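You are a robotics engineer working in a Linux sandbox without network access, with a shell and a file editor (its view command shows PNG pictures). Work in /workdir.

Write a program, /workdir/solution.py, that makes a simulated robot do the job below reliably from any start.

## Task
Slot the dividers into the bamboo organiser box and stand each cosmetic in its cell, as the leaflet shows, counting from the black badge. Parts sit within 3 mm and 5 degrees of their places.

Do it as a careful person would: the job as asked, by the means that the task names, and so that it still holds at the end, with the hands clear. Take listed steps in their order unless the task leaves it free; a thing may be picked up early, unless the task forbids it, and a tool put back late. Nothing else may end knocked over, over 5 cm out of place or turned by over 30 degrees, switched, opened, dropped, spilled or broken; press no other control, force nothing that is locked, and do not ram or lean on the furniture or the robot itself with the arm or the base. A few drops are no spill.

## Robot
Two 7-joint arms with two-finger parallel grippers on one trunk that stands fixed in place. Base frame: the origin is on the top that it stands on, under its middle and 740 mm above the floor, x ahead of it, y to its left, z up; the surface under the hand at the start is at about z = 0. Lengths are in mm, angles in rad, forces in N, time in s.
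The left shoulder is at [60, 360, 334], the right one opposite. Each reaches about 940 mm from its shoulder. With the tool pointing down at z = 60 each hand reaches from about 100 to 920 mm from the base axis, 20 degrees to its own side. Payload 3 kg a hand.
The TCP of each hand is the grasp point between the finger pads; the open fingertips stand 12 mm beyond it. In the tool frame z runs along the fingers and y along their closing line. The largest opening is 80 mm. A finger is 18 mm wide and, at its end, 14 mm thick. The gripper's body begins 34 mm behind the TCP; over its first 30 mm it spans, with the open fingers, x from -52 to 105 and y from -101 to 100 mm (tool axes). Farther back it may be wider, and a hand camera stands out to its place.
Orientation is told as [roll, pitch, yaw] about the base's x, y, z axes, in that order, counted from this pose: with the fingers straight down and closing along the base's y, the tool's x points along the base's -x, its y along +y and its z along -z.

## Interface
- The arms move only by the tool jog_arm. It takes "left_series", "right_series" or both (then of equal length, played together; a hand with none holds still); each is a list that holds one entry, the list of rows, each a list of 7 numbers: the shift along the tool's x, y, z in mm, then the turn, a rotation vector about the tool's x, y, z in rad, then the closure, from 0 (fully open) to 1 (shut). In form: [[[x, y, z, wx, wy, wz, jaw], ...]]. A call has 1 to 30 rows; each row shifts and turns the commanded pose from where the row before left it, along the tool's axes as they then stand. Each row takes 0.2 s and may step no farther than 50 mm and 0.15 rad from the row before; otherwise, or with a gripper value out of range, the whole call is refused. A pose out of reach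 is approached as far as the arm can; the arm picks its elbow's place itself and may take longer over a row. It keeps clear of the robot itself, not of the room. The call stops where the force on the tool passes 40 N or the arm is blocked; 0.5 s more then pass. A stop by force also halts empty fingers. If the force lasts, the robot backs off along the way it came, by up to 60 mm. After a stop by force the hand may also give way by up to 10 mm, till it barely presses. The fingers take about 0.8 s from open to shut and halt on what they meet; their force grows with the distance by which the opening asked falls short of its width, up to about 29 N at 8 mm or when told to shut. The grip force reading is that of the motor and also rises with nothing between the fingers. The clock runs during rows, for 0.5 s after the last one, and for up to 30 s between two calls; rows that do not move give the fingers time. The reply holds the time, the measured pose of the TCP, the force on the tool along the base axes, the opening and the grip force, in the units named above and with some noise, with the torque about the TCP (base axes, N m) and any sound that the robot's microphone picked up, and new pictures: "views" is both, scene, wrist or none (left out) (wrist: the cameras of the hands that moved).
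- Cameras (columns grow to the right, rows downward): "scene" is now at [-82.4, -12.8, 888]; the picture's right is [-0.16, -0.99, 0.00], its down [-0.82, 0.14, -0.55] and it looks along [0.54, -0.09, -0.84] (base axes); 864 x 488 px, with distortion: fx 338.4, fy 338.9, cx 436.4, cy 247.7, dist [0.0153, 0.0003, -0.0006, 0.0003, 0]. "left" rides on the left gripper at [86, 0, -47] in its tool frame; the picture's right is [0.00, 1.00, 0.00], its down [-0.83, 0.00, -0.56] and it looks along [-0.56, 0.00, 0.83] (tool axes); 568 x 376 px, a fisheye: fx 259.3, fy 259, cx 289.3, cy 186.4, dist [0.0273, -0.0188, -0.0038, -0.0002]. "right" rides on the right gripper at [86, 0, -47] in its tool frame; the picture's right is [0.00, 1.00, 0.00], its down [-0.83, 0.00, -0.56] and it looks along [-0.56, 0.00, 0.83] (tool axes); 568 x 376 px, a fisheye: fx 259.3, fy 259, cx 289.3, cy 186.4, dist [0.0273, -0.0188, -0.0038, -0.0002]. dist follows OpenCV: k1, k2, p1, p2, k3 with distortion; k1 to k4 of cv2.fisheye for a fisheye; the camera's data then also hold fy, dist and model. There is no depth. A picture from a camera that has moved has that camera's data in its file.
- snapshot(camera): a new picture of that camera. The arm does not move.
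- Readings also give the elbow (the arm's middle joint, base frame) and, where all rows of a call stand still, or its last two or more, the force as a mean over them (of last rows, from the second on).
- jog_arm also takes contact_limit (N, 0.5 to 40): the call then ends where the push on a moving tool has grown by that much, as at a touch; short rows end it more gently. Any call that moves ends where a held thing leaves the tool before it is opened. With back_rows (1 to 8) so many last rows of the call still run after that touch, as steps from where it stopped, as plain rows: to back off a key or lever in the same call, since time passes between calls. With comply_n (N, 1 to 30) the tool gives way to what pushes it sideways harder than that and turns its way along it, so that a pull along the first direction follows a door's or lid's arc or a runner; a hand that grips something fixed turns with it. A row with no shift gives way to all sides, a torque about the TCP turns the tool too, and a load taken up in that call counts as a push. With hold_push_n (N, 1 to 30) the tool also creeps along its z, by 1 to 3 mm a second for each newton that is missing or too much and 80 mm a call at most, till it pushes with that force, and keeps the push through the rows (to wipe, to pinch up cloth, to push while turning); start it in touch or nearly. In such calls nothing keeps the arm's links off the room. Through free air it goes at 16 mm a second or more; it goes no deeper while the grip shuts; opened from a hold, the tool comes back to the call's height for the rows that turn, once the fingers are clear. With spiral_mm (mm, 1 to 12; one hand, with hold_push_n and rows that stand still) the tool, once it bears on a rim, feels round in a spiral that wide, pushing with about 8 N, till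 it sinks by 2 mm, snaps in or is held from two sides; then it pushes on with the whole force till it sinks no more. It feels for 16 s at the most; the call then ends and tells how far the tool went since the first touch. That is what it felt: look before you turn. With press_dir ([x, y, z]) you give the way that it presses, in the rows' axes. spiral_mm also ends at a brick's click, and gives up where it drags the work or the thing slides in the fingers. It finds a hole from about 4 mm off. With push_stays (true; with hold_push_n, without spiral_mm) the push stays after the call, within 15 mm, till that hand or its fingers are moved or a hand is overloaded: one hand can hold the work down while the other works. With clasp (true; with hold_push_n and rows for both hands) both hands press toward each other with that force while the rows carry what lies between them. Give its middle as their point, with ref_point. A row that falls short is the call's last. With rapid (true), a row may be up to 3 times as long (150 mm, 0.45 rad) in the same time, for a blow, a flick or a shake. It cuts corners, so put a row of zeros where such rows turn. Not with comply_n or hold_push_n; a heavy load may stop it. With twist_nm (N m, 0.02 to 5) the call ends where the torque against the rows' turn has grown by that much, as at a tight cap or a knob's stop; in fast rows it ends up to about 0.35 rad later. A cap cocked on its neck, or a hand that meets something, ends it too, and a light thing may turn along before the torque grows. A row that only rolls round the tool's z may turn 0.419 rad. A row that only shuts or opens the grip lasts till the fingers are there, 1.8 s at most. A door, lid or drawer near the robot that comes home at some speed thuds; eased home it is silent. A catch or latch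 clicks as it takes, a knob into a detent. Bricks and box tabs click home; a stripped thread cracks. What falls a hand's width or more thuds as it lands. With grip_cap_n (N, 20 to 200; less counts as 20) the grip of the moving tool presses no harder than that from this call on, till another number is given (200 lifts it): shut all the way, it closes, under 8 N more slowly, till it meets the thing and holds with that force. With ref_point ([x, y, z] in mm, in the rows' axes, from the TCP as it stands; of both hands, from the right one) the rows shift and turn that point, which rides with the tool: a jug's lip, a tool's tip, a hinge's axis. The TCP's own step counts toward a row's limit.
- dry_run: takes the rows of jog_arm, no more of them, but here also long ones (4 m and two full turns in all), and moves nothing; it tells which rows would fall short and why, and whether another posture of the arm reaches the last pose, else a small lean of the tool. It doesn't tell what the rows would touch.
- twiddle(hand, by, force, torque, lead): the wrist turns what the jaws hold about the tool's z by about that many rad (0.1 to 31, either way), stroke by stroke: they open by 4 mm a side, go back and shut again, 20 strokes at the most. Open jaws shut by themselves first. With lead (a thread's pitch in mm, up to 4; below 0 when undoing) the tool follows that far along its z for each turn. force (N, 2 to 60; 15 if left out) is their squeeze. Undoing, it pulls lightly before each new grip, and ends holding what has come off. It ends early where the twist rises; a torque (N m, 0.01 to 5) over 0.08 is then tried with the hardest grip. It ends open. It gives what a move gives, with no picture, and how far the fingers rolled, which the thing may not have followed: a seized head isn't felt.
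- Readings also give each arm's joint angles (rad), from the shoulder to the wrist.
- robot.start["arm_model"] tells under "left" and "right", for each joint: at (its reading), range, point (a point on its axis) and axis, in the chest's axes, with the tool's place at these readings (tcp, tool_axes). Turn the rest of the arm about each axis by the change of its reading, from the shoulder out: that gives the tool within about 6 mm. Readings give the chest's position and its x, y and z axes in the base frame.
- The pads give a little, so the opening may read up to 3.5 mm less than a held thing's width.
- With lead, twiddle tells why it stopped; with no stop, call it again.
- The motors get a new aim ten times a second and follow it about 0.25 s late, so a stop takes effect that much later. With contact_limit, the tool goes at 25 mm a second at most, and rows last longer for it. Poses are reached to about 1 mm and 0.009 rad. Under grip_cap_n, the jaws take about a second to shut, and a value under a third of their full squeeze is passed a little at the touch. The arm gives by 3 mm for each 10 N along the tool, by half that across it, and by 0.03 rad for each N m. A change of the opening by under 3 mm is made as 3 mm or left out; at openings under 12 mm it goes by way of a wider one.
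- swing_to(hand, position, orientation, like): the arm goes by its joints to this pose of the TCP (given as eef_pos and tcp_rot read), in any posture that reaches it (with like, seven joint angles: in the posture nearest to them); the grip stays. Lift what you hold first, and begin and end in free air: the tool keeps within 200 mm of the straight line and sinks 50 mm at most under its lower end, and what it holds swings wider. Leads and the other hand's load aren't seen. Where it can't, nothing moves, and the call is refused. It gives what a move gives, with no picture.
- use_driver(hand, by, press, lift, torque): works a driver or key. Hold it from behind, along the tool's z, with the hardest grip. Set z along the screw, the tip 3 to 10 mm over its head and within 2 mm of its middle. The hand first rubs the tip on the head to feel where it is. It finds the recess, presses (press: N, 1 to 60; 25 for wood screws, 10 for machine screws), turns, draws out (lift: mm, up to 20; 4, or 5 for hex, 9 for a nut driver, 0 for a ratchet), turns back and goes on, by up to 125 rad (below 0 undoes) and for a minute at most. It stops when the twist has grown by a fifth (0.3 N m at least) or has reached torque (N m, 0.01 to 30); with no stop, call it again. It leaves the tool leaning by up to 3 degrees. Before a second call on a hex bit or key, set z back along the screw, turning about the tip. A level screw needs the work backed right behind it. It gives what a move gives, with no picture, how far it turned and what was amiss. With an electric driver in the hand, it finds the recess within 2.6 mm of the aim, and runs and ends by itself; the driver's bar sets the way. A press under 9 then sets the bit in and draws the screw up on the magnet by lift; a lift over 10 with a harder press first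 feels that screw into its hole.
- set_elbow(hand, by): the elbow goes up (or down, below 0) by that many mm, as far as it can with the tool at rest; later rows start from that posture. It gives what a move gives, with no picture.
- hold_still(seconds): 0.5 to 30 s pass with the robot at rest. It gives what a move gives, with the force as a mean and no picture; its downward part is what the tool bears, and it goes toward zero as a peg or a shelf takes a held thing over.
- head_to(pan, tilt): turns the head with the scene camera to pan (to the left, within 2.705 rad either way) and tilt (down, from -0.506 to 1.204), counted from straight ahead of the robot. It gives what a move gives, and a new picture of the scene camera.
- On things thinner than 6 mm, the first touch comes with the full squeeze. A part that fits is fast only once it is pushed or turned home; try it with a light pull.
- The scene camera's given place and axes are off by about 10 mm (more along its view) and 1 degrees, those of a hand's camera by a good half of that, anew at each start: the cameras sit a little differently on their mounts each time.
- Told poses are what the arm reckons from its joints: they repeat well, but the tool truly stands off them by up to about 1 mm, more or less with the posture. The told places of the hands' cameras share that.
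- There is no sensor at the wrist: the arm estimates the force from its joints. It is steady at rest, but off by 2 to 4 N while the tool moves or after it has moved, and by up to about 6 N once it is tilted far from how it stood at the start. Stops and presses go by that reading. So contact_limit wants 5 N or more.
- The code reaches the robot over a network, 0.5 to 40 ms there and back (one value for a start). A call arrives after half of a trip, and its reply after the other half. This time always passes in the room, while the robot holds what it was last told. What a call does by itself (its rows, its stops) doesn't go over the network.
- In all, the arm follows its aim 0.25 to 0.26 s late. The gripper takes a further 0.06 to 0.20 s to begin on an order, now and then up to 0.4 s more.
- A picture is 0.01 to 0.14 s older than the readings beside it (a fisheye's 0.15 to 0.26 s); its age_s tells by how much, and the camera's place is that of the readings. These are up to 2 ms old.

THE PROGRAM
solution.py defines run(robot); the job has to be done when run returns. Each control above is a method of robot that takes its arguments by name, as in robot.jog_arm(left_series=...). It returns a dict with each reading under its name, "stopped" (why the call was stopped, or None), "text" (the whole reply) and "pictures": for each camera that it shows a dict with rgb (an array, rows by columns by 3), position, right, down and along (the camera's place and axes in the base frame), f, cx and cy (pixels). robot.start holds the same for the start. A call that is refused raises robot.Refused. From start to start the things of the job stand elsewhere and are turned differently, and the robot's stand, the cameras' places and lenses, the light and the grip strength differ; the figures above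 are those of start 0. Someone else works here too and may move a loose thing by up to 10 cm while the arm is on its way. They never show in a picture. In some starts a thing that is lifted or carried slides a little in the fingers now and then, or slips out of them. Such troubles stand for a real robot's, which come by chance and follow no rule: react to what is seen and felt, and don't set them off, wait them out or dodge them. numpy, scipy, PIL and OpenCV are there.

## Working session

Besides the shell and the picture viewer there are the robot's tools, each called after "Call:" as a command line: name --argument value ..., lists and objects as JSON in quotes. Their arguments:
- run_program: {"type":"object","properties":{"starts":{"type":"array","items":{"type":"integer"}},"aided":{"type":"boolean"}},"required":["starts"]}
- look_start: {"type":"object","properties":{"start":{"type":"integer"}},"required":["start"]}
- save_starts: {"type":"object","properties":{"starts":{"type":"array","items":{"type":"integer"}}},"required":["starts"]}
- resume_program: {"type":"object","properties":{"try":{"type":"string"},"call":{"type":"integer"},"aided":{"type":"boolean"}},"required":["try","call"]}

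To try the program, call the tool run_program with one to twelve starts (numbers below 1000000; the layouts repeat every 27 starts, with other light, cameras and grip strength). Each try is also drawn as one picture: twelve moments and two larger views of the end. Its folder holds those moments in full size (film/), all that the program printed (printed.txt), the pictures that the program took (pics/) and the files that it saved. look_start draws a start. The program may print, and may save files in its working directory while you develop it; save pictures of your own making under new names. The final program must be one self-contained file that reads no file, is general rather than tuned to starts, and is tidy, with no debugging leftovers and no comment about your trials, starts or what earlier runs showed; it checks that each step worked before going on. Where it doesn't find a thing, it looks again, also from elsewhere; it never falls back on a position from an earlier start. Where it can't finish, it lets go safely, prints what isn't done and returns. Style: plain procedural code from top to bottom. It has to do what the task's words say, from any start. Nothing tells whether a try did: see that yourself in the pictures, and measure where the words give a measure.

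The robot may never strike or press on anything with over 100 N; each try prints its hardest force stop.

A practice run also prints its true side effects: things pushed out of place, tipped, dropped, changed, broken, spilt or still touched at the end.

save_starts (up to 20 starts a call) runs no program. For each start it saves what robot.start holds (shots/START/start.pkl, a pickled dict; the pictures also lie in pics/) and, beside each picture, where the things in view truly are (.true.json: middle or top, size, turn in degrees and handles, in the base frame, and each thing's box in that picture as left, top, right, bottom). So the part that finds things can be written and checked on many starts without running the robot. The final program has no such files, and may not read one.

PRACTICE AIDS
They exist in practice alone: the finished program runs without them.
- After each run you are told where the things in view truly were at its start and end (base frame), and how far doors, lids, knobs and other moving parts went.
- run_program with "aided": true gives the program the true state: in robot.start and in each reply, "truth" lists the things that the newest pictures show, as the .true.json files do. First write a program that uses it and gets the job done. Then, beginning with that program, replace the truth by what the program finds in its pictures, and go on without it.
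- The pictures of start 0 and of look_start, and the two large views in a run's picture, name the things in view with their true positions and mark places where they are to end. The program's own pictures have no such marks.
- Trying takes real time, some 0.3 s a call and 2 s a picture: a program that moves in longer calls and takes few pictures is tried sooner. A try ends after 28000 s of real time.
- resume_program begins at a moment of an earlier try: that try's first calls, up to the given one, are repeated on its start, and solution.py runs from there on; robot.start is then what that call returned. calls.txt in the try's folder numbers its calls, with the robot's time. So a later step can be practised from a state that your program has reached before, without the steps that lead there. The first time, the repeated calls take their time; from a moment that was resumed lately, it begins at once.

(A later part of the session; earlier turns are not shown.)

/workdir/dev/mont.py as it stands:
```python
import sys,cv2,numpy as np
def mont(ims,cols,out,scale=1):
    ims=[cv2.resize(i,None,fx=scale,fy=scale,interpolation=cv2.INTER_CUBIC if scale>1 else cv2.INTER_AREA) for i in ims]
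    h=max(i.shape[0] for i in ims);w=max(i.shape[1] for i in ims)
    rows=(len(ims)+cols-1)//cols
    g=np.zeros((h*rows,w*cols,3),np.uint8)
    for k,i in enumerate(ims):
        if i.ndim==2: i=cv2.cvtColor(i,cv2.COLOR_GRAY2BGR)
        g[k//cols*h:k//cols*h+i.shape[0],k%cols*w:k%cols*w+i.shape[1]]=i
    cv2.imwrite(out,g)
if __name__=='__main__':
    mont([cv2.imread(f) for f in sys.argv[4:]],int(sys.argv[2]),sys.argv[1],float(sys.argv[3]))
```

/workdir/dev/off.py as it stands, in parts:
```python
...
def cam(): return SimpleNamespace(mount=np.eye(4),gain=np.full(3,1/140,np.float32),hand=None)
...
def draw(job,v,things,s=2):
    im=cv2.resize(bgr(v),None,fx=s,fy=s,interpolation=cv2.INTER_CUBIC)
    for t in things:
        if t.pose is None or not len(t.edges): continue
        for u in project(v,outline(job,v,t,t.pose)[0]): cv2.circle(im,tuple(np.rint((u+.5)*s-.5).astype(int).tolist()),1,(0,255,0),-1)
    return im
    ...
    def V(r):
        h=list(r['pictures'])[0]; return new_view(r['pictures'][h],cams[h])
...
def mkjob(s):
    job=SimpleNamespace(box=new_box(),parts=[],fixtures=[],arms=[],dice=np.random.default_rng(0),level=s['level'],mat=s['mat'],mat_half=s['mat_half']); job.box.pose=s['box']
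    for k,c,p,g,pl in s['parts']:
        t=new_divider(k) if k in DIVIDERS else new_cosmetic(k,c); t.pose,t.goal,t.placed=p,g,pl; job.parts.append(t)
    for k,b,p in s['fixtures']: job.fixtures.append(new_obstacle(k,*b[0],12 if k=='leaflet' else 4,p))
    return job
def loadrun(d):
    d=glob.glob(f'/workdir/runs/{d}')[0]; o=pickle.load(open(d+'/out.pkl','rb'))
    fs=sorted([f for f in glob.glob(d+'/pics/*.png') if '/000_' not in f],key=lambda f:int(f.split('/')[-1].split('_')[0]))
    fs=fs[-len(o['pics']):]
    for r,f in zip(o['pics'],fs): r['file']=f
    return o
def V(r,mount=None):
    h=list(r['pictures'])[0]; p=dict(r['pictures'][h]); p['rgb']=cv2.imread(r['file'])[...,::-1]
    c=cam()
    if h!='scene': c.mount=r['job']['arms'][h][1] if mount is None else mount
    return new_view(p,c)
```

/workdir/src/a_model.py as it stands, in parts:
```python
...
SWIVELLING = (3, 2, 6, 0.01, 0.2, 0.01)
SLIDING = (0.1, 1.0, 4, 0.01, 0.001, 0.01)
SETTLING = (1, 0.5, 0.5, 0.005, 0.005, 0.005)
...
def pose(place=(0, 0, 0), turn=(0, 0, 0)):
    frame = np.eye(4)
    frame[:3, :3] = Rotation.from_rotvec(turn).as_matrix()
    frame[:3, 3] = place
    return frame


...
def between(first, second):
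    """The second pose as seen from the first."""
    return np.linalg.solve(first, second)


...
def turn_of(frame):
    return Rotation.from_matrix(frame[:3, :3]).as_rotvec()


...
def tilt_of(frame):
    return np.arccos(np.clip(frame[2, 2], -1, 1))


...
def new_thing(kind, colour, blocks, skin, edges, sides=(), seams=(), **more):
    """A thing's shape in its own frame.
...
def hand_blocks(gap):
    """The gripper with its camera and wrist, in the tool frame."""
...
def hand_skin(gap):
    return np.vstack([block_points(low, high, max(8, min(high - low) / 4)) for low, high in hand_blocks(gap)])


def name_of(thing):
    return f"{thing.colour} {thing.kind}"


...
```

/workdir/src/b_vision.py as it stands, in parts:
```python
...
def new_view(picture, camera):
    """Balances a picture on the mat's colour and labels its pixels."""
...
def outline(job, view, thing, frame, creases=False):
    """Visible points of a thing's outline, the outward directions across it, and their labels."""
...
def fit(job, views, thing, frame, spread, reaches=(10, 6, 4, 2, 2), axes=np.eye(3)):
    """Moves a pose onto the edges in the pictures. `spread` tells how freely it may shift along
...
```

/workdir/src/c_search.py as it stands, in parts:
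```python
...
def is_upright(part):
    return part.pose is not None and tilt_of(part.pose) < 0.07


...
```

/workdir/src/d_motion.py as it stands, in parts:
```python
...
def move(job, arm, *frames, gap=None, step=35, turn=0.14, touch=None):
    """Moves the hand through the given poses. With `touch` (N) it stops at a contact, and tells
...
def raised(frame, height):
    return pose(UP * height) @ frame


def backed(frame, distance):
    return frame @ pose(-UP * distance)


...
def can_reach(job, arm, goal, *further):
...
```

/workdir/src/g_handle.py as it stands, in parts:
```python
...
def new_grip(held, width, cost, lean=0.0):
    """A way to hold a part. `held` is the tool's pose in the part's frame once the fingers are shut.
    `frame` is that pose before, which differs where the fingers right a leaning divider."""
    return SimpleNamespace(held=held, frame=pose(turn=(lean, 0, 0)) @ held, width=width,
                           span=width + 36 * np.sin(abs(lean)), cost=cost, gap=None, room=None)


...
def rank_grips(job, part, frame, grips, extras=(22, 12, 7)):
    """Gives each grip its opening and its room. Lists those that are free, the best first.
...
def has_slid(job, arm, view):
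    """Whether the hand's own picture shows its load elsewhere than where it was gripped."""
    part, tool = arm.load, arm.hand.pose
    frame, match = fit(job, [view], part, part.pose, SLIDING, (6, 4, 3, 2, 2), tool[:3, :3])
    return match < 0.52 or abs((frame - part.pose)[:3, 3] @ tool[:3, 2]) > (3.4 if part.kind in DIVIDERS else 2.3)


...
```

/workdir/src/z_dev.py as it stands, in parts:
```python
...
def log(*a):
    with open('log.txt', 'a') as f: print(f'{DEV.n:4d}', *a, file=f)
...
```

View /workdir/dev/m.png

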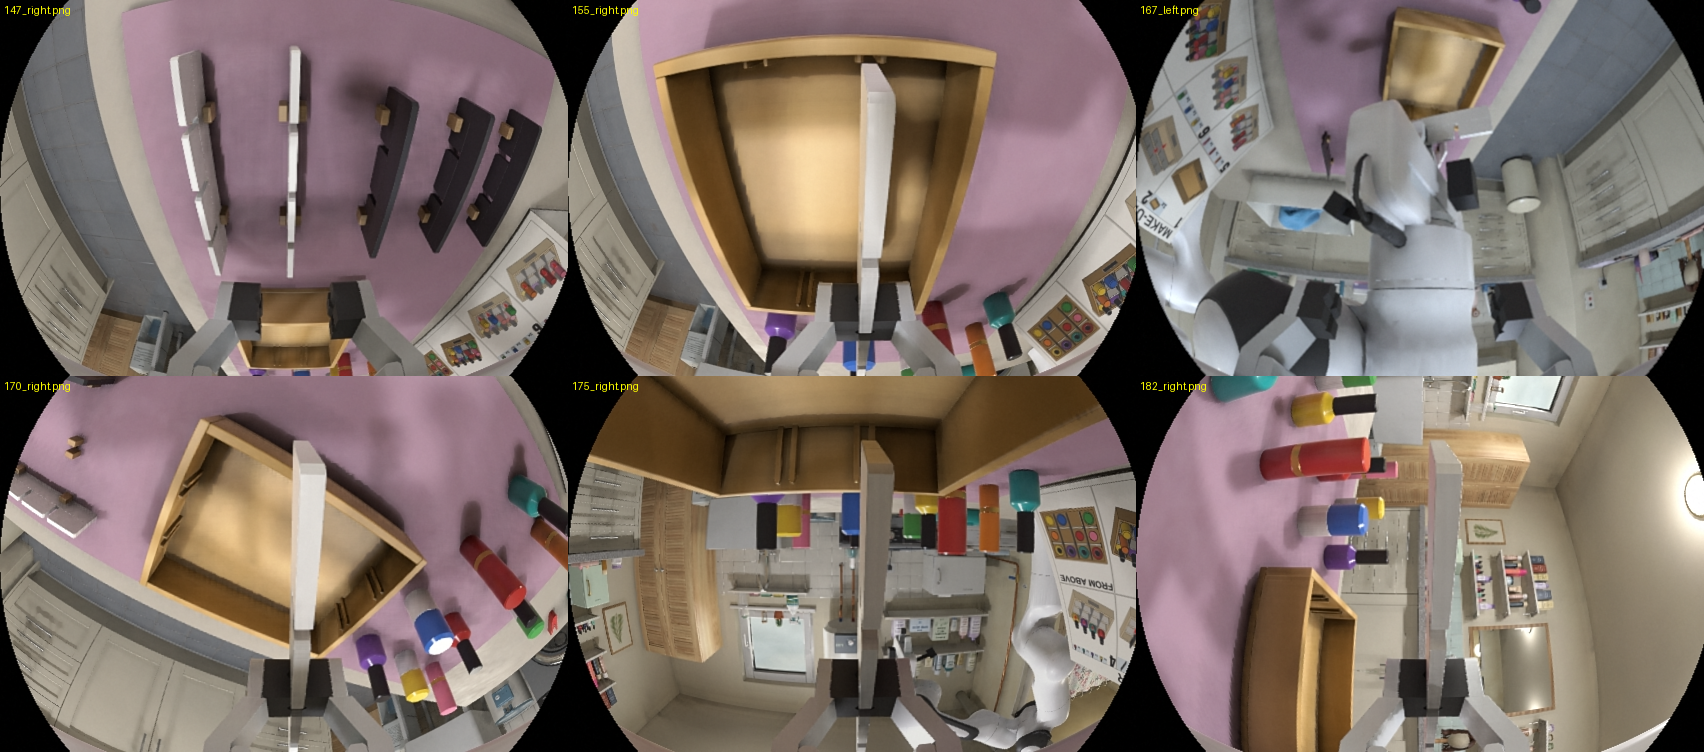

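```bash
cd /workdir && grep -h -E "has_slid.*True|measure_grip" runs/0[2-4]*/log.txt | sed 's/  */ /g' | cut -c1-150 | head -30; grep -c -E "has_slid" runs/0[2-4]*/log.txt | awk -F: '{s+=$2} END{print s}'; python3 - <<'EOF'
import re,glob,numpy as np
for f in sorted(glob.glob('/workdir/runs/0[2-4]*/moves.txt')):
    Q=[]
    for l in open(f):
        m=re.findall(r'\[([-0-9., ]+)\]',l)
        if len(m)>=4: Q.append([*map(float,m[3].split(',')),int(l.split()[0])])
    Q=np.abs(np.array(Q))
    if len(Q) and (Q[:,1].max()>1.0 or Q[:,2].max()>1.25): print(f.split('/')[3],'q2',Q[:,1].max(),int(Q[Q[:,1].argmax(),7]),'q3',Q[:,2].max(),int(Q[Q[:,2].argmax(),7]),end=' | ')
EOF
```

```text
 340 has_slid black short divider <[560.6 -61.4 81.1] y-0.1 t0.2> err[0.6 0.6 3.1] true y0.0 t0 -> True m [1.]
 349 measure_grip black short divider <[560.6 -61.2 107.1] y-0.1 t0.4> err[0.6 0.8 0.1] true y0.0 t0 -> None m [0.29 0.22 0.38 1. ]
 744 has_slid yellow balm <[599.9 -40.4 109.8] y-179.9 t0.0> err[-0.1 0.6 -0.2] true y20.0 t1 -> True m [0.7]
 752 measure_grip yellow balm <[599.4 -41. 124.1] y-179.9 t0.5> err[-0.6 -0. 0.1] true y20.0 t1 -> None m [0.51 0.56 0.38 0.67]
 129 has_slid white long divider <[540.5 -99.8 80.9] y89.9 t0.2> err[0.5 0.2 0.9] true y90.0 t0 -> True m [0.89]
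 140 measure_grip white long divider <[ 540. -100.5 109.6] y89.7 t0.6> err[-0. 0.5 -0.4] true y90.0 t0 -> None m [0.35 0.33 0.3 0.94]
 330 has_slid yellow varnish <[521.3 -40.7 100.9] y-0.5 t0.3> err[ 0.3 -0.7 -1.1] true y90.0 t0 -> True m [0.65]
 333 measure_grip yellow varnish <[519.8 -38.1 132.5] y-0.5 t1.1> err[-0.2 1.9 2.5] true y90.0 t0 -> None m [0.51 0.42 0.42 1. ]
 4 has_slid black short divider <[560.5 -60.2 81.9] y-0.3 t0.3> err[42.5 -0.2 10.9] true y0.0 t6 -> True m [0.73]
 13 measure_grip black short divider <[517.4 -60.2 100.2] y-0.4 t5.3> err[-0.6 -0.2 1.2] true y0.0 t6 -> None m [0.32 0. 0. 0.96]
 258 has_slid white long divider <[410.4 -89.8 80.8] y-0.1 t0.2> err[ 0.4 -0.8 0.8] true y0.0 t1 -> True m [0.51]
 266 measure_grip white long divider <[410. -89.7 112.3] y0.1 t0.5> err[-0. -0.7 1.3] true y0.0 t1 -> None m [0. 0.27 0.37 0.73]
 483 measure_grip white long divider <[539. -99.9 111.3] y89.5 t0.2> err[-1. 0.1 0.3] true y90.0 t0 -> None m [0.33 0.12 0.16 0.68]
 501 measure_grip white long divider <[ 538.8 -100. 111.6] y89.9 t0.3> err[-1.2 -0. 0.6] true y90.0 t0 -> None m [0.44 0.14 0.15 0.7 ]
 519 measure_grip white long divider <[538.7 -99.7 111.9] y89.9 t0.3> err[-0.3 0.3 0.9] true y90.0 t0 -> None m [0.42 0.14 0.14 0.7 ]
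 890 measure_grip white long divider <[539.4 -99.9 111.1] y89.9 t0.3> err[-0.6 0.1 0.1] true y90.0 t0 -> None m [0.4 0.14 0.17 0.78]
 908 measure_grip white long divider <[ 539.6 -100.2 111.4] y90.0 t0.2> err[-0.4 0.8 0.4] true y90.0 t0 -> None m [0.33 0.14 0.17 0.71]
 926 measure_grip white long divider <[ 538.3 -100.5 111.1] y90.0 t0.3> err[-0.7 0.5 0.1] true y90.0 t0 -> None m [0.39 0.13 0.12 0.71]
1178 measure_grip white long divider <[ 538.3 -100.7 111.3] y89.9 t0.4> err[-0.7 0.3 0.3] true y90.0 t0 -> None m [0.34 0.15 0.16 0.74]
 27 measure_grip white long divider <[538.7 -99.5 111.2] y89.9 t0.1> err[-0.3 0.5 0.2] true y90.0 t0 -> None m [0.4 0.14 0.13 0.75]
 45 measure_grip white long divider <[ 539.4 -100.6 112.1] y90.0 t0.1> err[-0.6 0.4 1.1] true y90.0 t0 -> None m [0.4 0.22 0.12 0.76]
 63 measure_grip white long divider <[ 539.5 -100.3 110.9] y90.1 t0.3> err[-0.5 -0.3 -0.1] true y90.0 t0 -> None m [0.42 0.13 0.13 0.74]
 301 has_slid purple varnish <[520. -80.4 101.8] y59.3 t0.3> err[ 0. -1.4 -0.2] true y93.0 t0 -> True m [0.68]
 304 measure_grip purple varnish <[518.5 -76.9 133.9] y59.3 t0.7> err[-1.5 2.1 3.9] true y93.0 t0 -> None m [0.35 0.44 0.59 0.98]
 510 has_slid blue balm <[600.2 -81.6 94.9] y59.6 t0.3> err[-0.8 -0.6 -0.1] true y93.0 t0 -> True m [0.69]
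 518 measure_grip blue balm <[599.3 -79.9 124. ] y59.6 t2.3> err[-0.7 1.1 0. ] true y93.0 t0 -> None m [0.39 0.52 0.5 0.78]
 126 has_slid white long divider <[ 538.6 -100.5 81.4] y-89.8 t0.1> err[-0.4 -0.5 -0.6] true y90.0 t0 -> True m [0.86]
 137 measure_grip white long divider <[ 539. -101.2 110.6] y-89.9 t0.6> err[-1. -0.2 -0.4] true y90.0 t0 -> None m [0.4 0.15 0.16 0.9 ]
 156 measure_grip white long divider <[ 539. -100.5 106.9] y-90.2 t0.2> err[-0. -0.5 0.9] true y90.0 t0 -> None m [0.44 0.12 0.13 0.88]
 175 measure_grip white long divider <[ 538.3 -101.2 107. ] y-90.2 t0.3> err[-0.7 -1.2 1. ] true y90.0 t0 -> None m [0.41 0.16 0.12 0.96]
473
021_start12 q2 1.0 688 q3 2.8 519 | 025_start2 q2 1.0 480 q3 1.6 189 | 026_start2 q2 0.9 24 q3 1.6 150 | 027_start15 q2 1.0 559 q3 2.9 319 | 027_start16 q2 1.0 671 q3 1.5 367 | 027_start17 q2 1.0 501 q3 2.8 526 | 027_start18 q2 1.1 324 q3 1.1 324 | 027_start19 q2 1.0 488 q3 2.8 513 | 027_start20 q2 1.1 503 q3 1.2 446 | 027_start21 q2 1.0 413 q3 2.8 300 | 027_start22 q2 1.0 539 q3 2.7 564 | 028_start23 q2 1.3 4338 q3 2.8 4016 | 028_start24 q2 1.0 1620 q3 2.4 373 | 028_start28 q2 1.2 402 q3 2.8 243 | 030_start23 q2 0.7 99 q3 1.6 102 | 031_start23 q2 0.8 201 q3 1.6 107 | 032_start24 q2 1.0 315 q3 2.5 316 | 035_start28 q2 1.3 707 q3 2.7 708 | 036_start25 q2 1.0 732 q3 1.5 579 | 037_start26 q2 1.2 1242 q3 2.9 286 | 040_start26 q2 1.1 15 q3 1.0 15 | 041_start26 q2 0.6 15 q3 1.3 46 | 042_start26 q2 1.0 61 q3 2.8 212 | 043_start29 q2 1.0 430 q3 2.8 456 | 043_start34 q2 1.0 29 q3 1.5 70 | 047_start61 q2 1.1 523 q3 2.7 431 | 047_start966 q2 1.0 29 q3 2.8 451 | 
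```

```bash
cd /workdir && cat runs/046_start966/pics/167_left.json | head -c 900; echo; cat > dev/stress3.py <<'EOF'
_pick_up=pick_up
S3=SimpleNamespace(rng=None,true=None)
def pick_up(job,arm,part,grip):
    if S3.rng is None: S3.rng=np.random.default_rng(int(abs(job.robot.start['left_eef_pos'][0]*10+job.box.pose[0,3]*1000)))
    rng=S3.rng; S3.true=None
    if part.tries>1 or not is_upright(part) or not np.allclose(grip.held,grip.frame): return _pick_up(job,arm,part,grip)
    for _ in range(30):
        sw=rng.uniform(-.55,.55) if rng.random()<.35 else rng.normal(0,.1); dz=rng.uniform(0,7); dx=rng.normal(0,1)
        g=new_grip(grip.held@pose((dx,0,-dz),(0,sw,0)),grip.width,0)
        if rank_grips(job,part,part.pose,[g]) and can_reach(job,arm,backed(part.pose@g.frame,80),part.pose@g.frame): break
    else: return _pick_up(job,arm,part,grip)
    _pick_up(job,arm,part,g)
    move(job,arm,raised(arm.aim,50*abs(sw)+10),raised(arm.aim,80*abs(sw)+20)@pose(turn=(0,-sw,0)))
    S3.true=arm.grip; arm.grip=np.linalg.inv(grip.held); part.pose=arm.hand.pose@arm.grip
    log('INJECT',name_of(part),'swivel %.2f slide %.1f x %.1f'%(sw,dz,dx))
_jobstate=jobstate
def jobstate():
    s=_jobstate()
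    if s: s['true_grip']=S3.true
    return s
MOST_TRIES=5
EOF
cat > dev/g1.py <<'EOF'
# gathers grip-measuring events
exec(open('/workdir/dev/off.py').read())
import json
def armsof(job,s):
    job.arms=[]
    for n,(hp,mount,grip) in s['arms'].items():
        hand=new_thing('hand',None,hand_blocks(30),hand_skin(36),[]); hand.pose=hp
        a=SimpleNamespace(name=n,hand=hand,grip=grip,load=None,aim=hp,mount=mount)
        if grip is not None: a.load=min((p for p in job.parts if p.pose is not None),key=lambda p:np.abs(p.pose-hp@grip).sum()); a.held_opening=a.load.neck
        job.arms.append(a)
def events(pat='0[2-9]*'):
    for d in sorted(glob.glob(f'/workdir/runs/{pat}/out.pkl')):
        d=d.split('/')[3]; o=loadrun(d); R=o['pics']
        for i,r in enumerate(R):
            if r['stack'][-2:]!=['measure_grip','snap'] or not r['truth']: continue
            job=mkjob(r['job']); armsof(job,r['job']); arm=next((a for a in job.arms if a.load),None)
            if not arm: continue
            def view(q):
                v=V(q); v.camera.hand=next(a.hand for a in job.arms if a.name in q['pictures']); return v
            side=[]; k=i-1
            while 'side_view' in R[k]['stack']: side.append(view(R[k])); k-=1
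            nm={'varnish':'nail varnish','lipstick':'lipstick tube','balm':'balm stick'}.get(arm.load.kind,arm.load.kind)
            T=min((t for t in r['truth'] if t['name']==nm),key=lambda t:np.linalg.norm(t['centre']-arm.load.pose[:3,3]))
            tg=r['job'].get('true_grip'); tp=None if tg is None else arm.hand.pose@tg
            if tp is not None and (np.linalg.norm(tp[:3,3]-T['centre'])>2.5 or abs(np.degrees(tilt_of(tp))-T['tilt'])>1.5): tp=None
            yield f"{d}:{r['n']}",job,arm,side,[view(r)],T,tp
def unaided():
    for run,ref,(ns,no) in (('046_start61','047_start61',(246,249)),('046_start61','047_start61',(263,267)),('046_start966','047_start966',(167,170))):
        s=[r for r in loadrun(ref)['pics'] if 'line_up' in r['stack']][0]['job']; job=mkjob(s); armsof(job,s); arm=job.arms[1]; vs=[]
        for n,a in ((ns,job.arms[0]),(no,arm)):
            f=f'/workdir/runs/{run}/pics/{n}_{a.name}'; p=json.load(open(f+'.json')); p['rgb']=cv2.imread(f+'.png')[...,::-1]
            c=cam(); c.mount=a.mount; c.hand=a.hand; v=new_view(p,c); vs.append(v)
            r=[r for r in loadrun(ref)['pics'] if a.name in r['pictures']][-1]; a.hand.pose=v.told@between(V(r).told,r['job']['arms'][a.name][0])
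        arm.load.pose=arm.hand.pose@arm.grip
        yield f'{run}:{no}',job,arm,vs[:1],vs[1:],dict(centre=arm.load.pose[:3,3].copy(),tilt=0),None
EOF
cat > dev/t19.py <<'EOF'
exec(open('/workdir/dev/g1.py').read())
ims=[]
for name,job,arm,side,own,T,tp in unaided():
    part,tool=arm.load,arm.hand.pose; axes=tool[:3,:3]; out=[]
    print(name,'slid',has_slid(job,arm,own[0]), [(round(m,2),between(part.pose,f)[:3,3]) for f,m in [fit(job,own,part,part.pose,SLIDING,(6,4,3,2,2),axes)]])
    for shift,swivel,slide in itertools.product((0,14,-14,28,-28,42,-42,56,-56),(0,.15,-.15,.3,-.3,.5,-.5,.75,-.75,1,-1),(0,8,16)):
        f,m=fit(job,side,part,tool@pose(turn=(0,swivel,0))@pose((shift,0,slide))@arm.grip,SWIVELLING,(10,8,6,4,3,2,2),axes)
        ch=between(tool,f)@np.linalg.inv(arm.grip)
        g,m2=fit(job,own,part,tool@pose(ch[:3,3]*(1,0,1),turn_of(ch)*(0,1,0))@arm.grip,SETTLING,(4,3,2,2),axes)
        out.append((m,len(outline(job,side[0],part,f)[0]),m2,len(outline(job,own[0],part,g)[0]),*ch[:3,3],turn_of(ch)[1],f))
    for key in (lambda r:-r[0],lambda r:-r[0]*r[1]/max(r[1],40)-r[2]):
        for r in sorted(out,key=key)[:3]: print('  ',np.array(r[:-1]))
        print()
    part.pose=sorted(out,key=key)[0][-1]
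    ims.append(np.hstack([draw(job,side[0],[part],3)[200:700,500:1200],draw(job,own[0],[part],2)[50:550,480:700]]))
cv2.imwrite('/workdir/dev/m.png',np.vstack(ims))
EOF
python3 dev/t19.py
```

```text
{"position": [494.3, 117.1, 317.2], "right": [0.9762, 0.2165, 0.0058], "down": [0.0934, -0.4453, 0.8905], "along": [0.1954, -0.8689, -0.455], "f": 259.3, "cx": 289.3, "cy": 186.4, "fy": 259.0, "dist": [0.0273, -0.0188, -0.0038, -0.0002], "model": "fisheye", "age_s": 0.239}
046_start61:249 slid True [(np.float64(1.0), array([ 0.1 , -0.42, -5.88]))]
   [ 0.88 35.    1.   12.   41.19  0.46  1.86 -0.03]
   [ 0.79 35.    1.   12.   40.95  0.16  1.26 -0.03]
   [ 0.78 43.    0.8  42.    0.78  1.13  0.86 -0.01]

   [ 0.88 35.    1.   12.   41.19  0.46  1.86 -0.03]
   [ 0.75 43.    0.98 40.    0.83  0.07 -0.33 -0.  ]
   [ 0.75 43.    0.98 40.    0.83  0.08 -0.28 -0.01]

046_start61:267 slid False [(np.float64(0.88), array([ 0.03, -0.34,  0.04]))]
   [ 0.85 39.    0.83 42.    1.61  0.57 -0.29 -0.01]
   [ 0.83 40.    0.85 42.    1.64  0.69  0.22 -0.02]
   [ 0.83 40.    0.83 42.    1.62  0.54 -0.11 -0.02]

   [ 0.81 40.    0.89 42.    1.63  0.58  0.61 -0.03]
   [ 0.81 40.    0.89 42.    1.9   0.69  0.36 -0.03]
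   [ 0.81 40.    0.87 42.    1.78  0.72  1.02 -0.04]

046_start966:170 slid False [(np.float64(0.89), array([-0.  , -0.07, -1.79]))]
   [ 0.82 43.    0.96 40.   -0.02  0.08 -1.67 -0.01]
   [ 0.73 42.    0.87 40.    0.22 -0.31 -2.35  0.03]
   [  0.73  23.     0.9   39.    38.83  -0.04 -13.37   0.87]

   [ 0.82 43.    0.96 40.   -0.02  0.08 -1.67 -0.01]
   [ 0.71 44.    0.97 40.   -0.33 -0.65 -0.69 -0.02]
   [ 0.71 44.    0.96 40.   -0.44 -0.03 -1.32 -0.02]
```

View /workdir/dev/m.png

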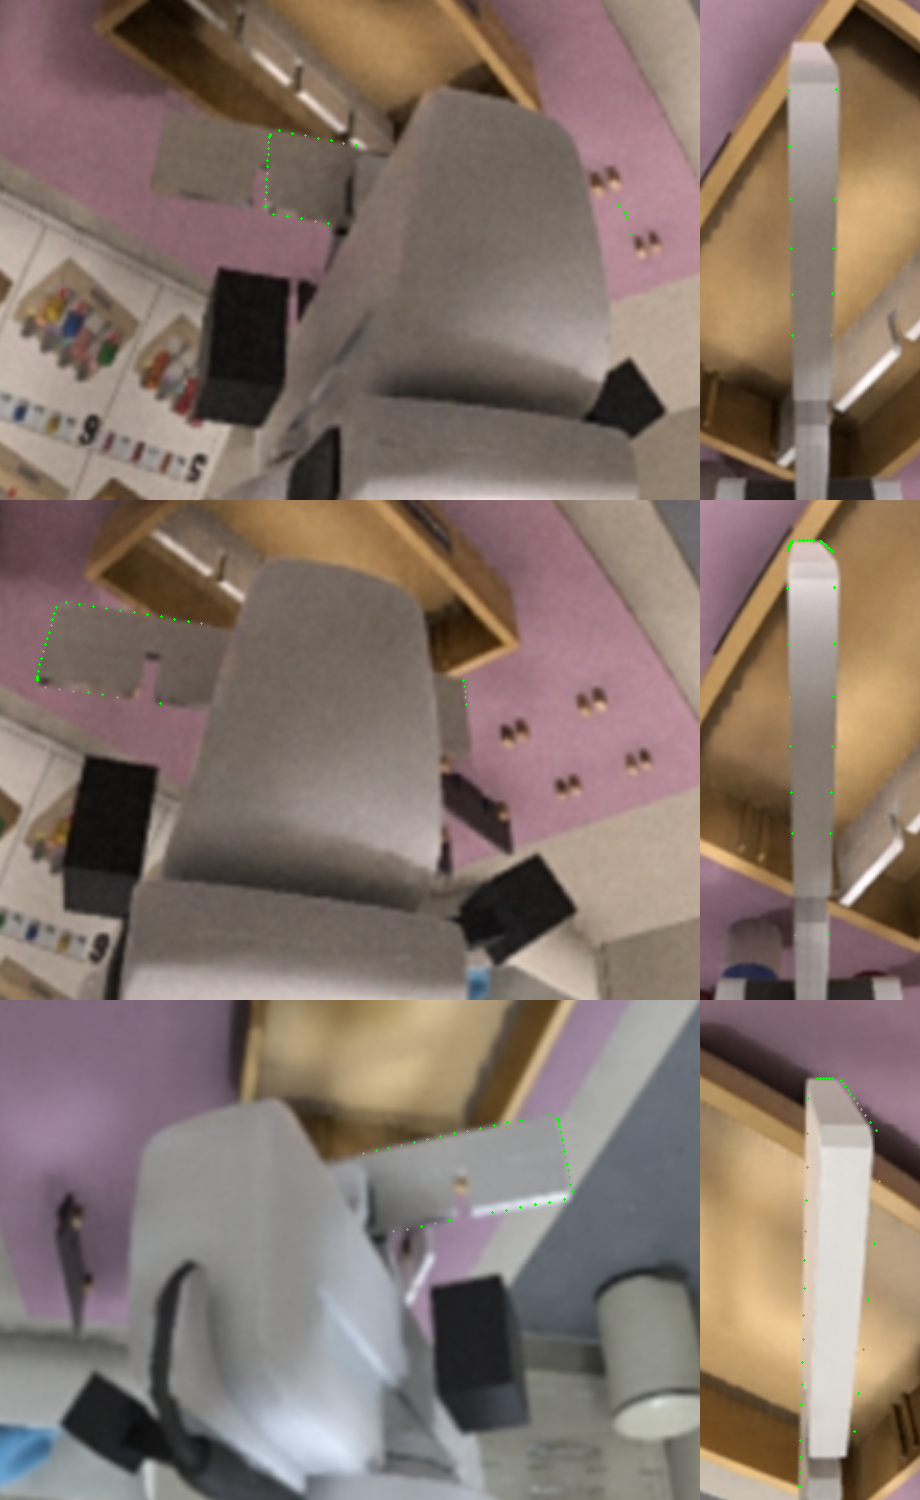

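```bash
cd /workdir && f(){ awk -v a=$2 -v b=$3 '$1>=a && $1<=b' runs/$1/moves.txt | python3 -c "
import sys,re
for l in sys.stdin:
    m=re.findall(r'\[([-0-9., ]+)\]',l); w=l.split()
    print(w[0],w[2][-22:],w[3][0],w[4],[round(float(x)) for x in m[0].split(',')],[round(float(x),1) for x in m[1].split(',')],m[3].replace(',',''))
"; echo; }; f 047_start966 438 460; f 035_start28 696 716; f 047_start61 424 436; f 027_start21 290 306
```

```text
440 lose_views/look/travel r 16 [555, -106, 204] [0.0, -0.1, 0.4] -2.0 -0.2 2.4 2.3 0.2 0.6 -0.1
441 look/travel/move r 0 [555, -106, 204] [0.0, -0.1, 0.4] -2.0 -0.2 2.4 2.3 0.2 0.6 -0.1
445 lose_views/look/travel r 16 [566, -110, 204] [0.0, -0.1, 2.0] -2.0 -0.3 2.4 2.1 0.4 0.8 -1.9
446 look/travel/move r 0 [566, -110, 204] [0.0, -0.1, 2.0] -2.0 -0.3 2.4 2.1 0.4 0.8 -1.9
450 lose_views/look/travel r 16 [571, -98, 204] [0.0, -0.1, -2.7] -2.1 -0.4 2.5 2.0 0.3 1.0 -3.3
451 look/travel/move r 0 [571, -98, 204] [0.0, -0.1, -2.7] -2.4 -0.3 2.8 2.0 0.1 1.0 -3.2
455 attempt/park/travel r 30 [395, -581, 371] [0.0, 0.0, 0.3] -2.6 0.9 2.2 2.4 -0.7 1.4 -0.3
456 park/travel/move r 0 [395, -581, 371] [-0.0, 0.0, 0.3] -2.8 0.7 2.4 2.4 -0.5 1.3 -0.5
457 attempt/park/travel r 4 [381, -620, 370] [0.0, 0.0, -0.0] -2.8 0.7 2.3 2.4 -0.5 1.3 -0.2
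458 park/travel/move r 0 [381, -620, 371] [0.0, 0.0, -0.0] -2.9 0.7 2.3 2.4 -0.5 1.3 -0.3
459 attempt r 0 [380, -620, 370] [-0.0, 0.0, 0.0] -0.7 -0.4 -0.0 2.4 -0.0 1.2 -0.7
460 attempt/park/travel r 4 [380, -620, 370] [0.0, 0.0, 0.0] -0.7 -0.4 -0.0 2.4 -0.0 1.2 -0.7

698 lose_views/look/travel r 16 [158, 52, 134] [0.0, -0.2, 2.6] -0.8 -0.0 2.1 2.7 0.4 0.4 -1.6
699 look/travel/move r 0 [158, 52, 134] [0.0, -0.2, 2.6] -0.8 -0.0 2.1 2.7 0.4 0.4 -1.6
703 lose_views/look/travel r 16 [160, 44, 134] [0.0, -0.1, -2.1] -0.8 -0.1 2.1 2.6 0.2 0.7 -3.0
704 look/travel/move r 0 [160, 44, 134] [0.0, -0.1, -2.1] -0.8 -0.1 2.1 2.6 0.2 0.7 -3.0
707 hoose_grip/park/travel r 30 [324, -449, 370] [0.0, 0.0, 1.1] -2.4 1.3 2.4 2.7 -0.7 1.7 -0.6
708 park/travel/move r 0 [325, -448, 371] [0.0, 0.0, 1.1] -2.9 1.0 2.7 2.7 -0.4 1.4 -1.0
709 hoose_grip/park/travel r 10 [381, -620, 371] [0.0, 0.0, -0.0] -2.6 0.9 2.2 2.4 -0.7 1.4 -0.1
710 park/travel/move r 0 [382, -619, 371] [0.0, 0.0, 0.0] -2.8 0.7 2.3 2.4 -0.5 1.3 -0.2
711 /deal_with/choose_grip r 0 [380, -620, 370] [-0.0, 0.0, -0.0] -0.7 -0.4 -0.0 2.4 -0.0 1.2 -0.7
712 hoose_grip/park/travel r 4 [380, -620, 371] [0.0, -0.0, 0.0] -0.7 -0.4 -0.0 2.4 -0.0 1.2 -0.7
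716 ick_up/close_on/travel r 30 [170, 37, 102] [0.0, 0.0, 2.2] -0.7 -0.2 2.1 2.7 0.5 0.4 -1.3

424 deal_with/pick_up/move r 0 [242, 60, 126] [0.0, 0.0, 1.8] -1.0 -0.2 2.2 2.5 0.4 0.5 -0.9
426 e_up/hover_over/travel r 10 [395, -17, 126] [0.0, 0.0, 1.8] -1.3 -0.3 2.2 2.4 0.5 0.6 -1.4
427 hover_over/travel/move r 0 [395, -17, 126] [0.0, 0.0, 1.8] -1.5 -0.3 2.3 2.5 0.4 0.5 -1.3
430 tempt/deal_with/put_in r 2 [395, -16, 126] [0.0, 0.0, 1.8] -1.5 -0.3 2.3 2.5 0.4 0.5 -1.3
431 deal_with/put_in/move r 0 [395, -16, 126] [0.0, -0.0, 1.8] -1.9 -0.2 2.7 2.5 0.2 0.5 -1.2
432 deal_with/put_in/lower r 16 [395, -16, 82] [0.0, -0.0, 1.8] -1.7 -0.4 2.5 2.4 0.5 0.4 -1.4
433 deal_with/put_in/lower r 12 [394, -16, 76] [0.0, -0.0, 1.8] -1.6 -0.4 2.5 2.4 0.6 0.4 -1.4
434 eal_with/put_in/let_go r 1 [394, -16, 76] [0.0, -0.0, 1.8] -1.6 -0.4 2.5 2.4 0.6 0.4 -1.4
435 put_in/let_go/move r 0 [394, -16, 76] [0.0, 0.0, 1.8] -1.8 -0.4 2.6 2.4 0.4 0.4 -1.4
436 eal_with/put_in/let_go r 9 [394, -16, 151] [0.0, 0.0, 1.8] -1.5 -0.2 2.3 2.5 0.2 0.6 -1.2

290 look/travel/move r 0 [551, -105, 204] [-0.0, -0.2, 0.5] -2.0 -0.2 2.5 2.3 0.2 0.6 -0.1
294 lose_views/look/travel r 16 [564, -109, 204] [0.0, -0.1, 2.0] -2.1 -0.3 2.5 2.1 0.4 0.8 -1.9
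295 look/travel/move r 0 [564, -109, 204] [0.0, -0.1, 2.0] -2.1 -0.3 2.5 2.1 0.4 0.8 -1.9
299 lose_views/look/travel r 16 [568, -97, 204] [-0.0, -0.1, -2.7] -2.1 -0.4 2.5 2.0 0.3 1.0 -3.3
300 look/travel/move r 0 [568, -98, 205] [-0.0, -0.1, -2.7] -2.4 -0.3 2.8 2.0 0.1 1.0 -3.2
304 overview/look/travel r 8 [568, -16, 248] [0.0, -0.1, 3.1] -1.9 -0.4 2.4 1.8 0.4 1.1 -2.8
305 look/travel/move r 0 [568, -16, 247] [0.0, -0.1, 3.1] -2.1 -0.4 2.7 1.8 0.2 1.1 -2.7
```

```bash
cd /workdir && cat > dev/t20.py <<'EOF'
import re,glob,sys,numpy as np
n=0
for f in sorted(glob.glob(f'/workdir/runs/{sys.argv[1]}/moves.txt')):
    H={'left':[],'right':[]}
    for l in open(f):
        m=re.findall(r'\[([-0-9., ]+)\]',l); w=l.split()
        if len(m)<4 or w[3] not in H: continue
        q=list(map(float,m[3].split(','))); h=H[w[3]]; h.append((w[0],w[4],[round(float(x)) for x in m[0].split(',')],round(float(m[1].split(',')[2]),1),q[:3]))
        if len(h)>2 and abs(q[2])>1.57>=abs(h[-2][4][2]):
            n+=1
            if n<=int(sys.argv[2]): print(f.split('/')[3][:3],w[3][0],*[str(x).replace(',','').replace("'",'') for x in h[-3:]])
print(n)
EOF
python3 dev/t20.py '0[34][3567]*' 14
```

```text
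035 r (683 1 [510 -71 83] 1.7 [0.4 0.4 0.2]) (684 9 [510 -71 158] 1.7 [0.3 0.2 0.2]) (688 21 [168 46 134] -0.6 [-0.3 -0.4 1.7])
035 r (711 0 [380 -620 370] -0.0 [-0.7 -0.4 -0.0]) (712 4 [380 -620 371] 0.0 [-0.7 -0.4 -0.0]) (716 30 [170 37 102] 2.2 [-0.7 -0.2 2.1])
037 r (271 0 [407 -557 370] 0.6 [-0.6 -0.5 0.1]) (272 7 [379 -620 370] 0.0 [-0.8 -0.4 0.1]) (276 23 [536 -212 99] -1.6 [-1.9 -0.5 2.2])
037 r (1312 0 [437 -45 137] 2.7 [-0.1 0.3 0.7]) (1315 30 [379 -621 370] -0.0 [-1.1 -0.5 0.4]) (1324 30 [433 -37 98] 2.3 [-1.4 -0.5 2.2])
043 r (312 21 [482 -196 306] 1.3 [0.1 -0.3 0.1]) (315 22 [380 -620 370] -0.0 [-0.7 -0.4 0.0]) (440 23 [557 -93 204] -1.1 [-1.6 -0.5 2.1])
047 r (407 30 [384 -596 371] 0.1 [-1.1 -0.5 0.4]) (408 3 [379 -620 371] 0.0 [-1.1 -0.5 0.4]) (417 29 [244 60 150] 1.8 [-0.5 -0.8 1.7])
047 r (250 30 [393 -580 371] 0.3 [-0.8 -0.5 0.2]) (251 4 [379 -619 371] -0.0 [-0.9 -0.5 0.2]) (435 23 [559 -94 203] -1.1 [-1.4 -0.6 1.9])
7
```

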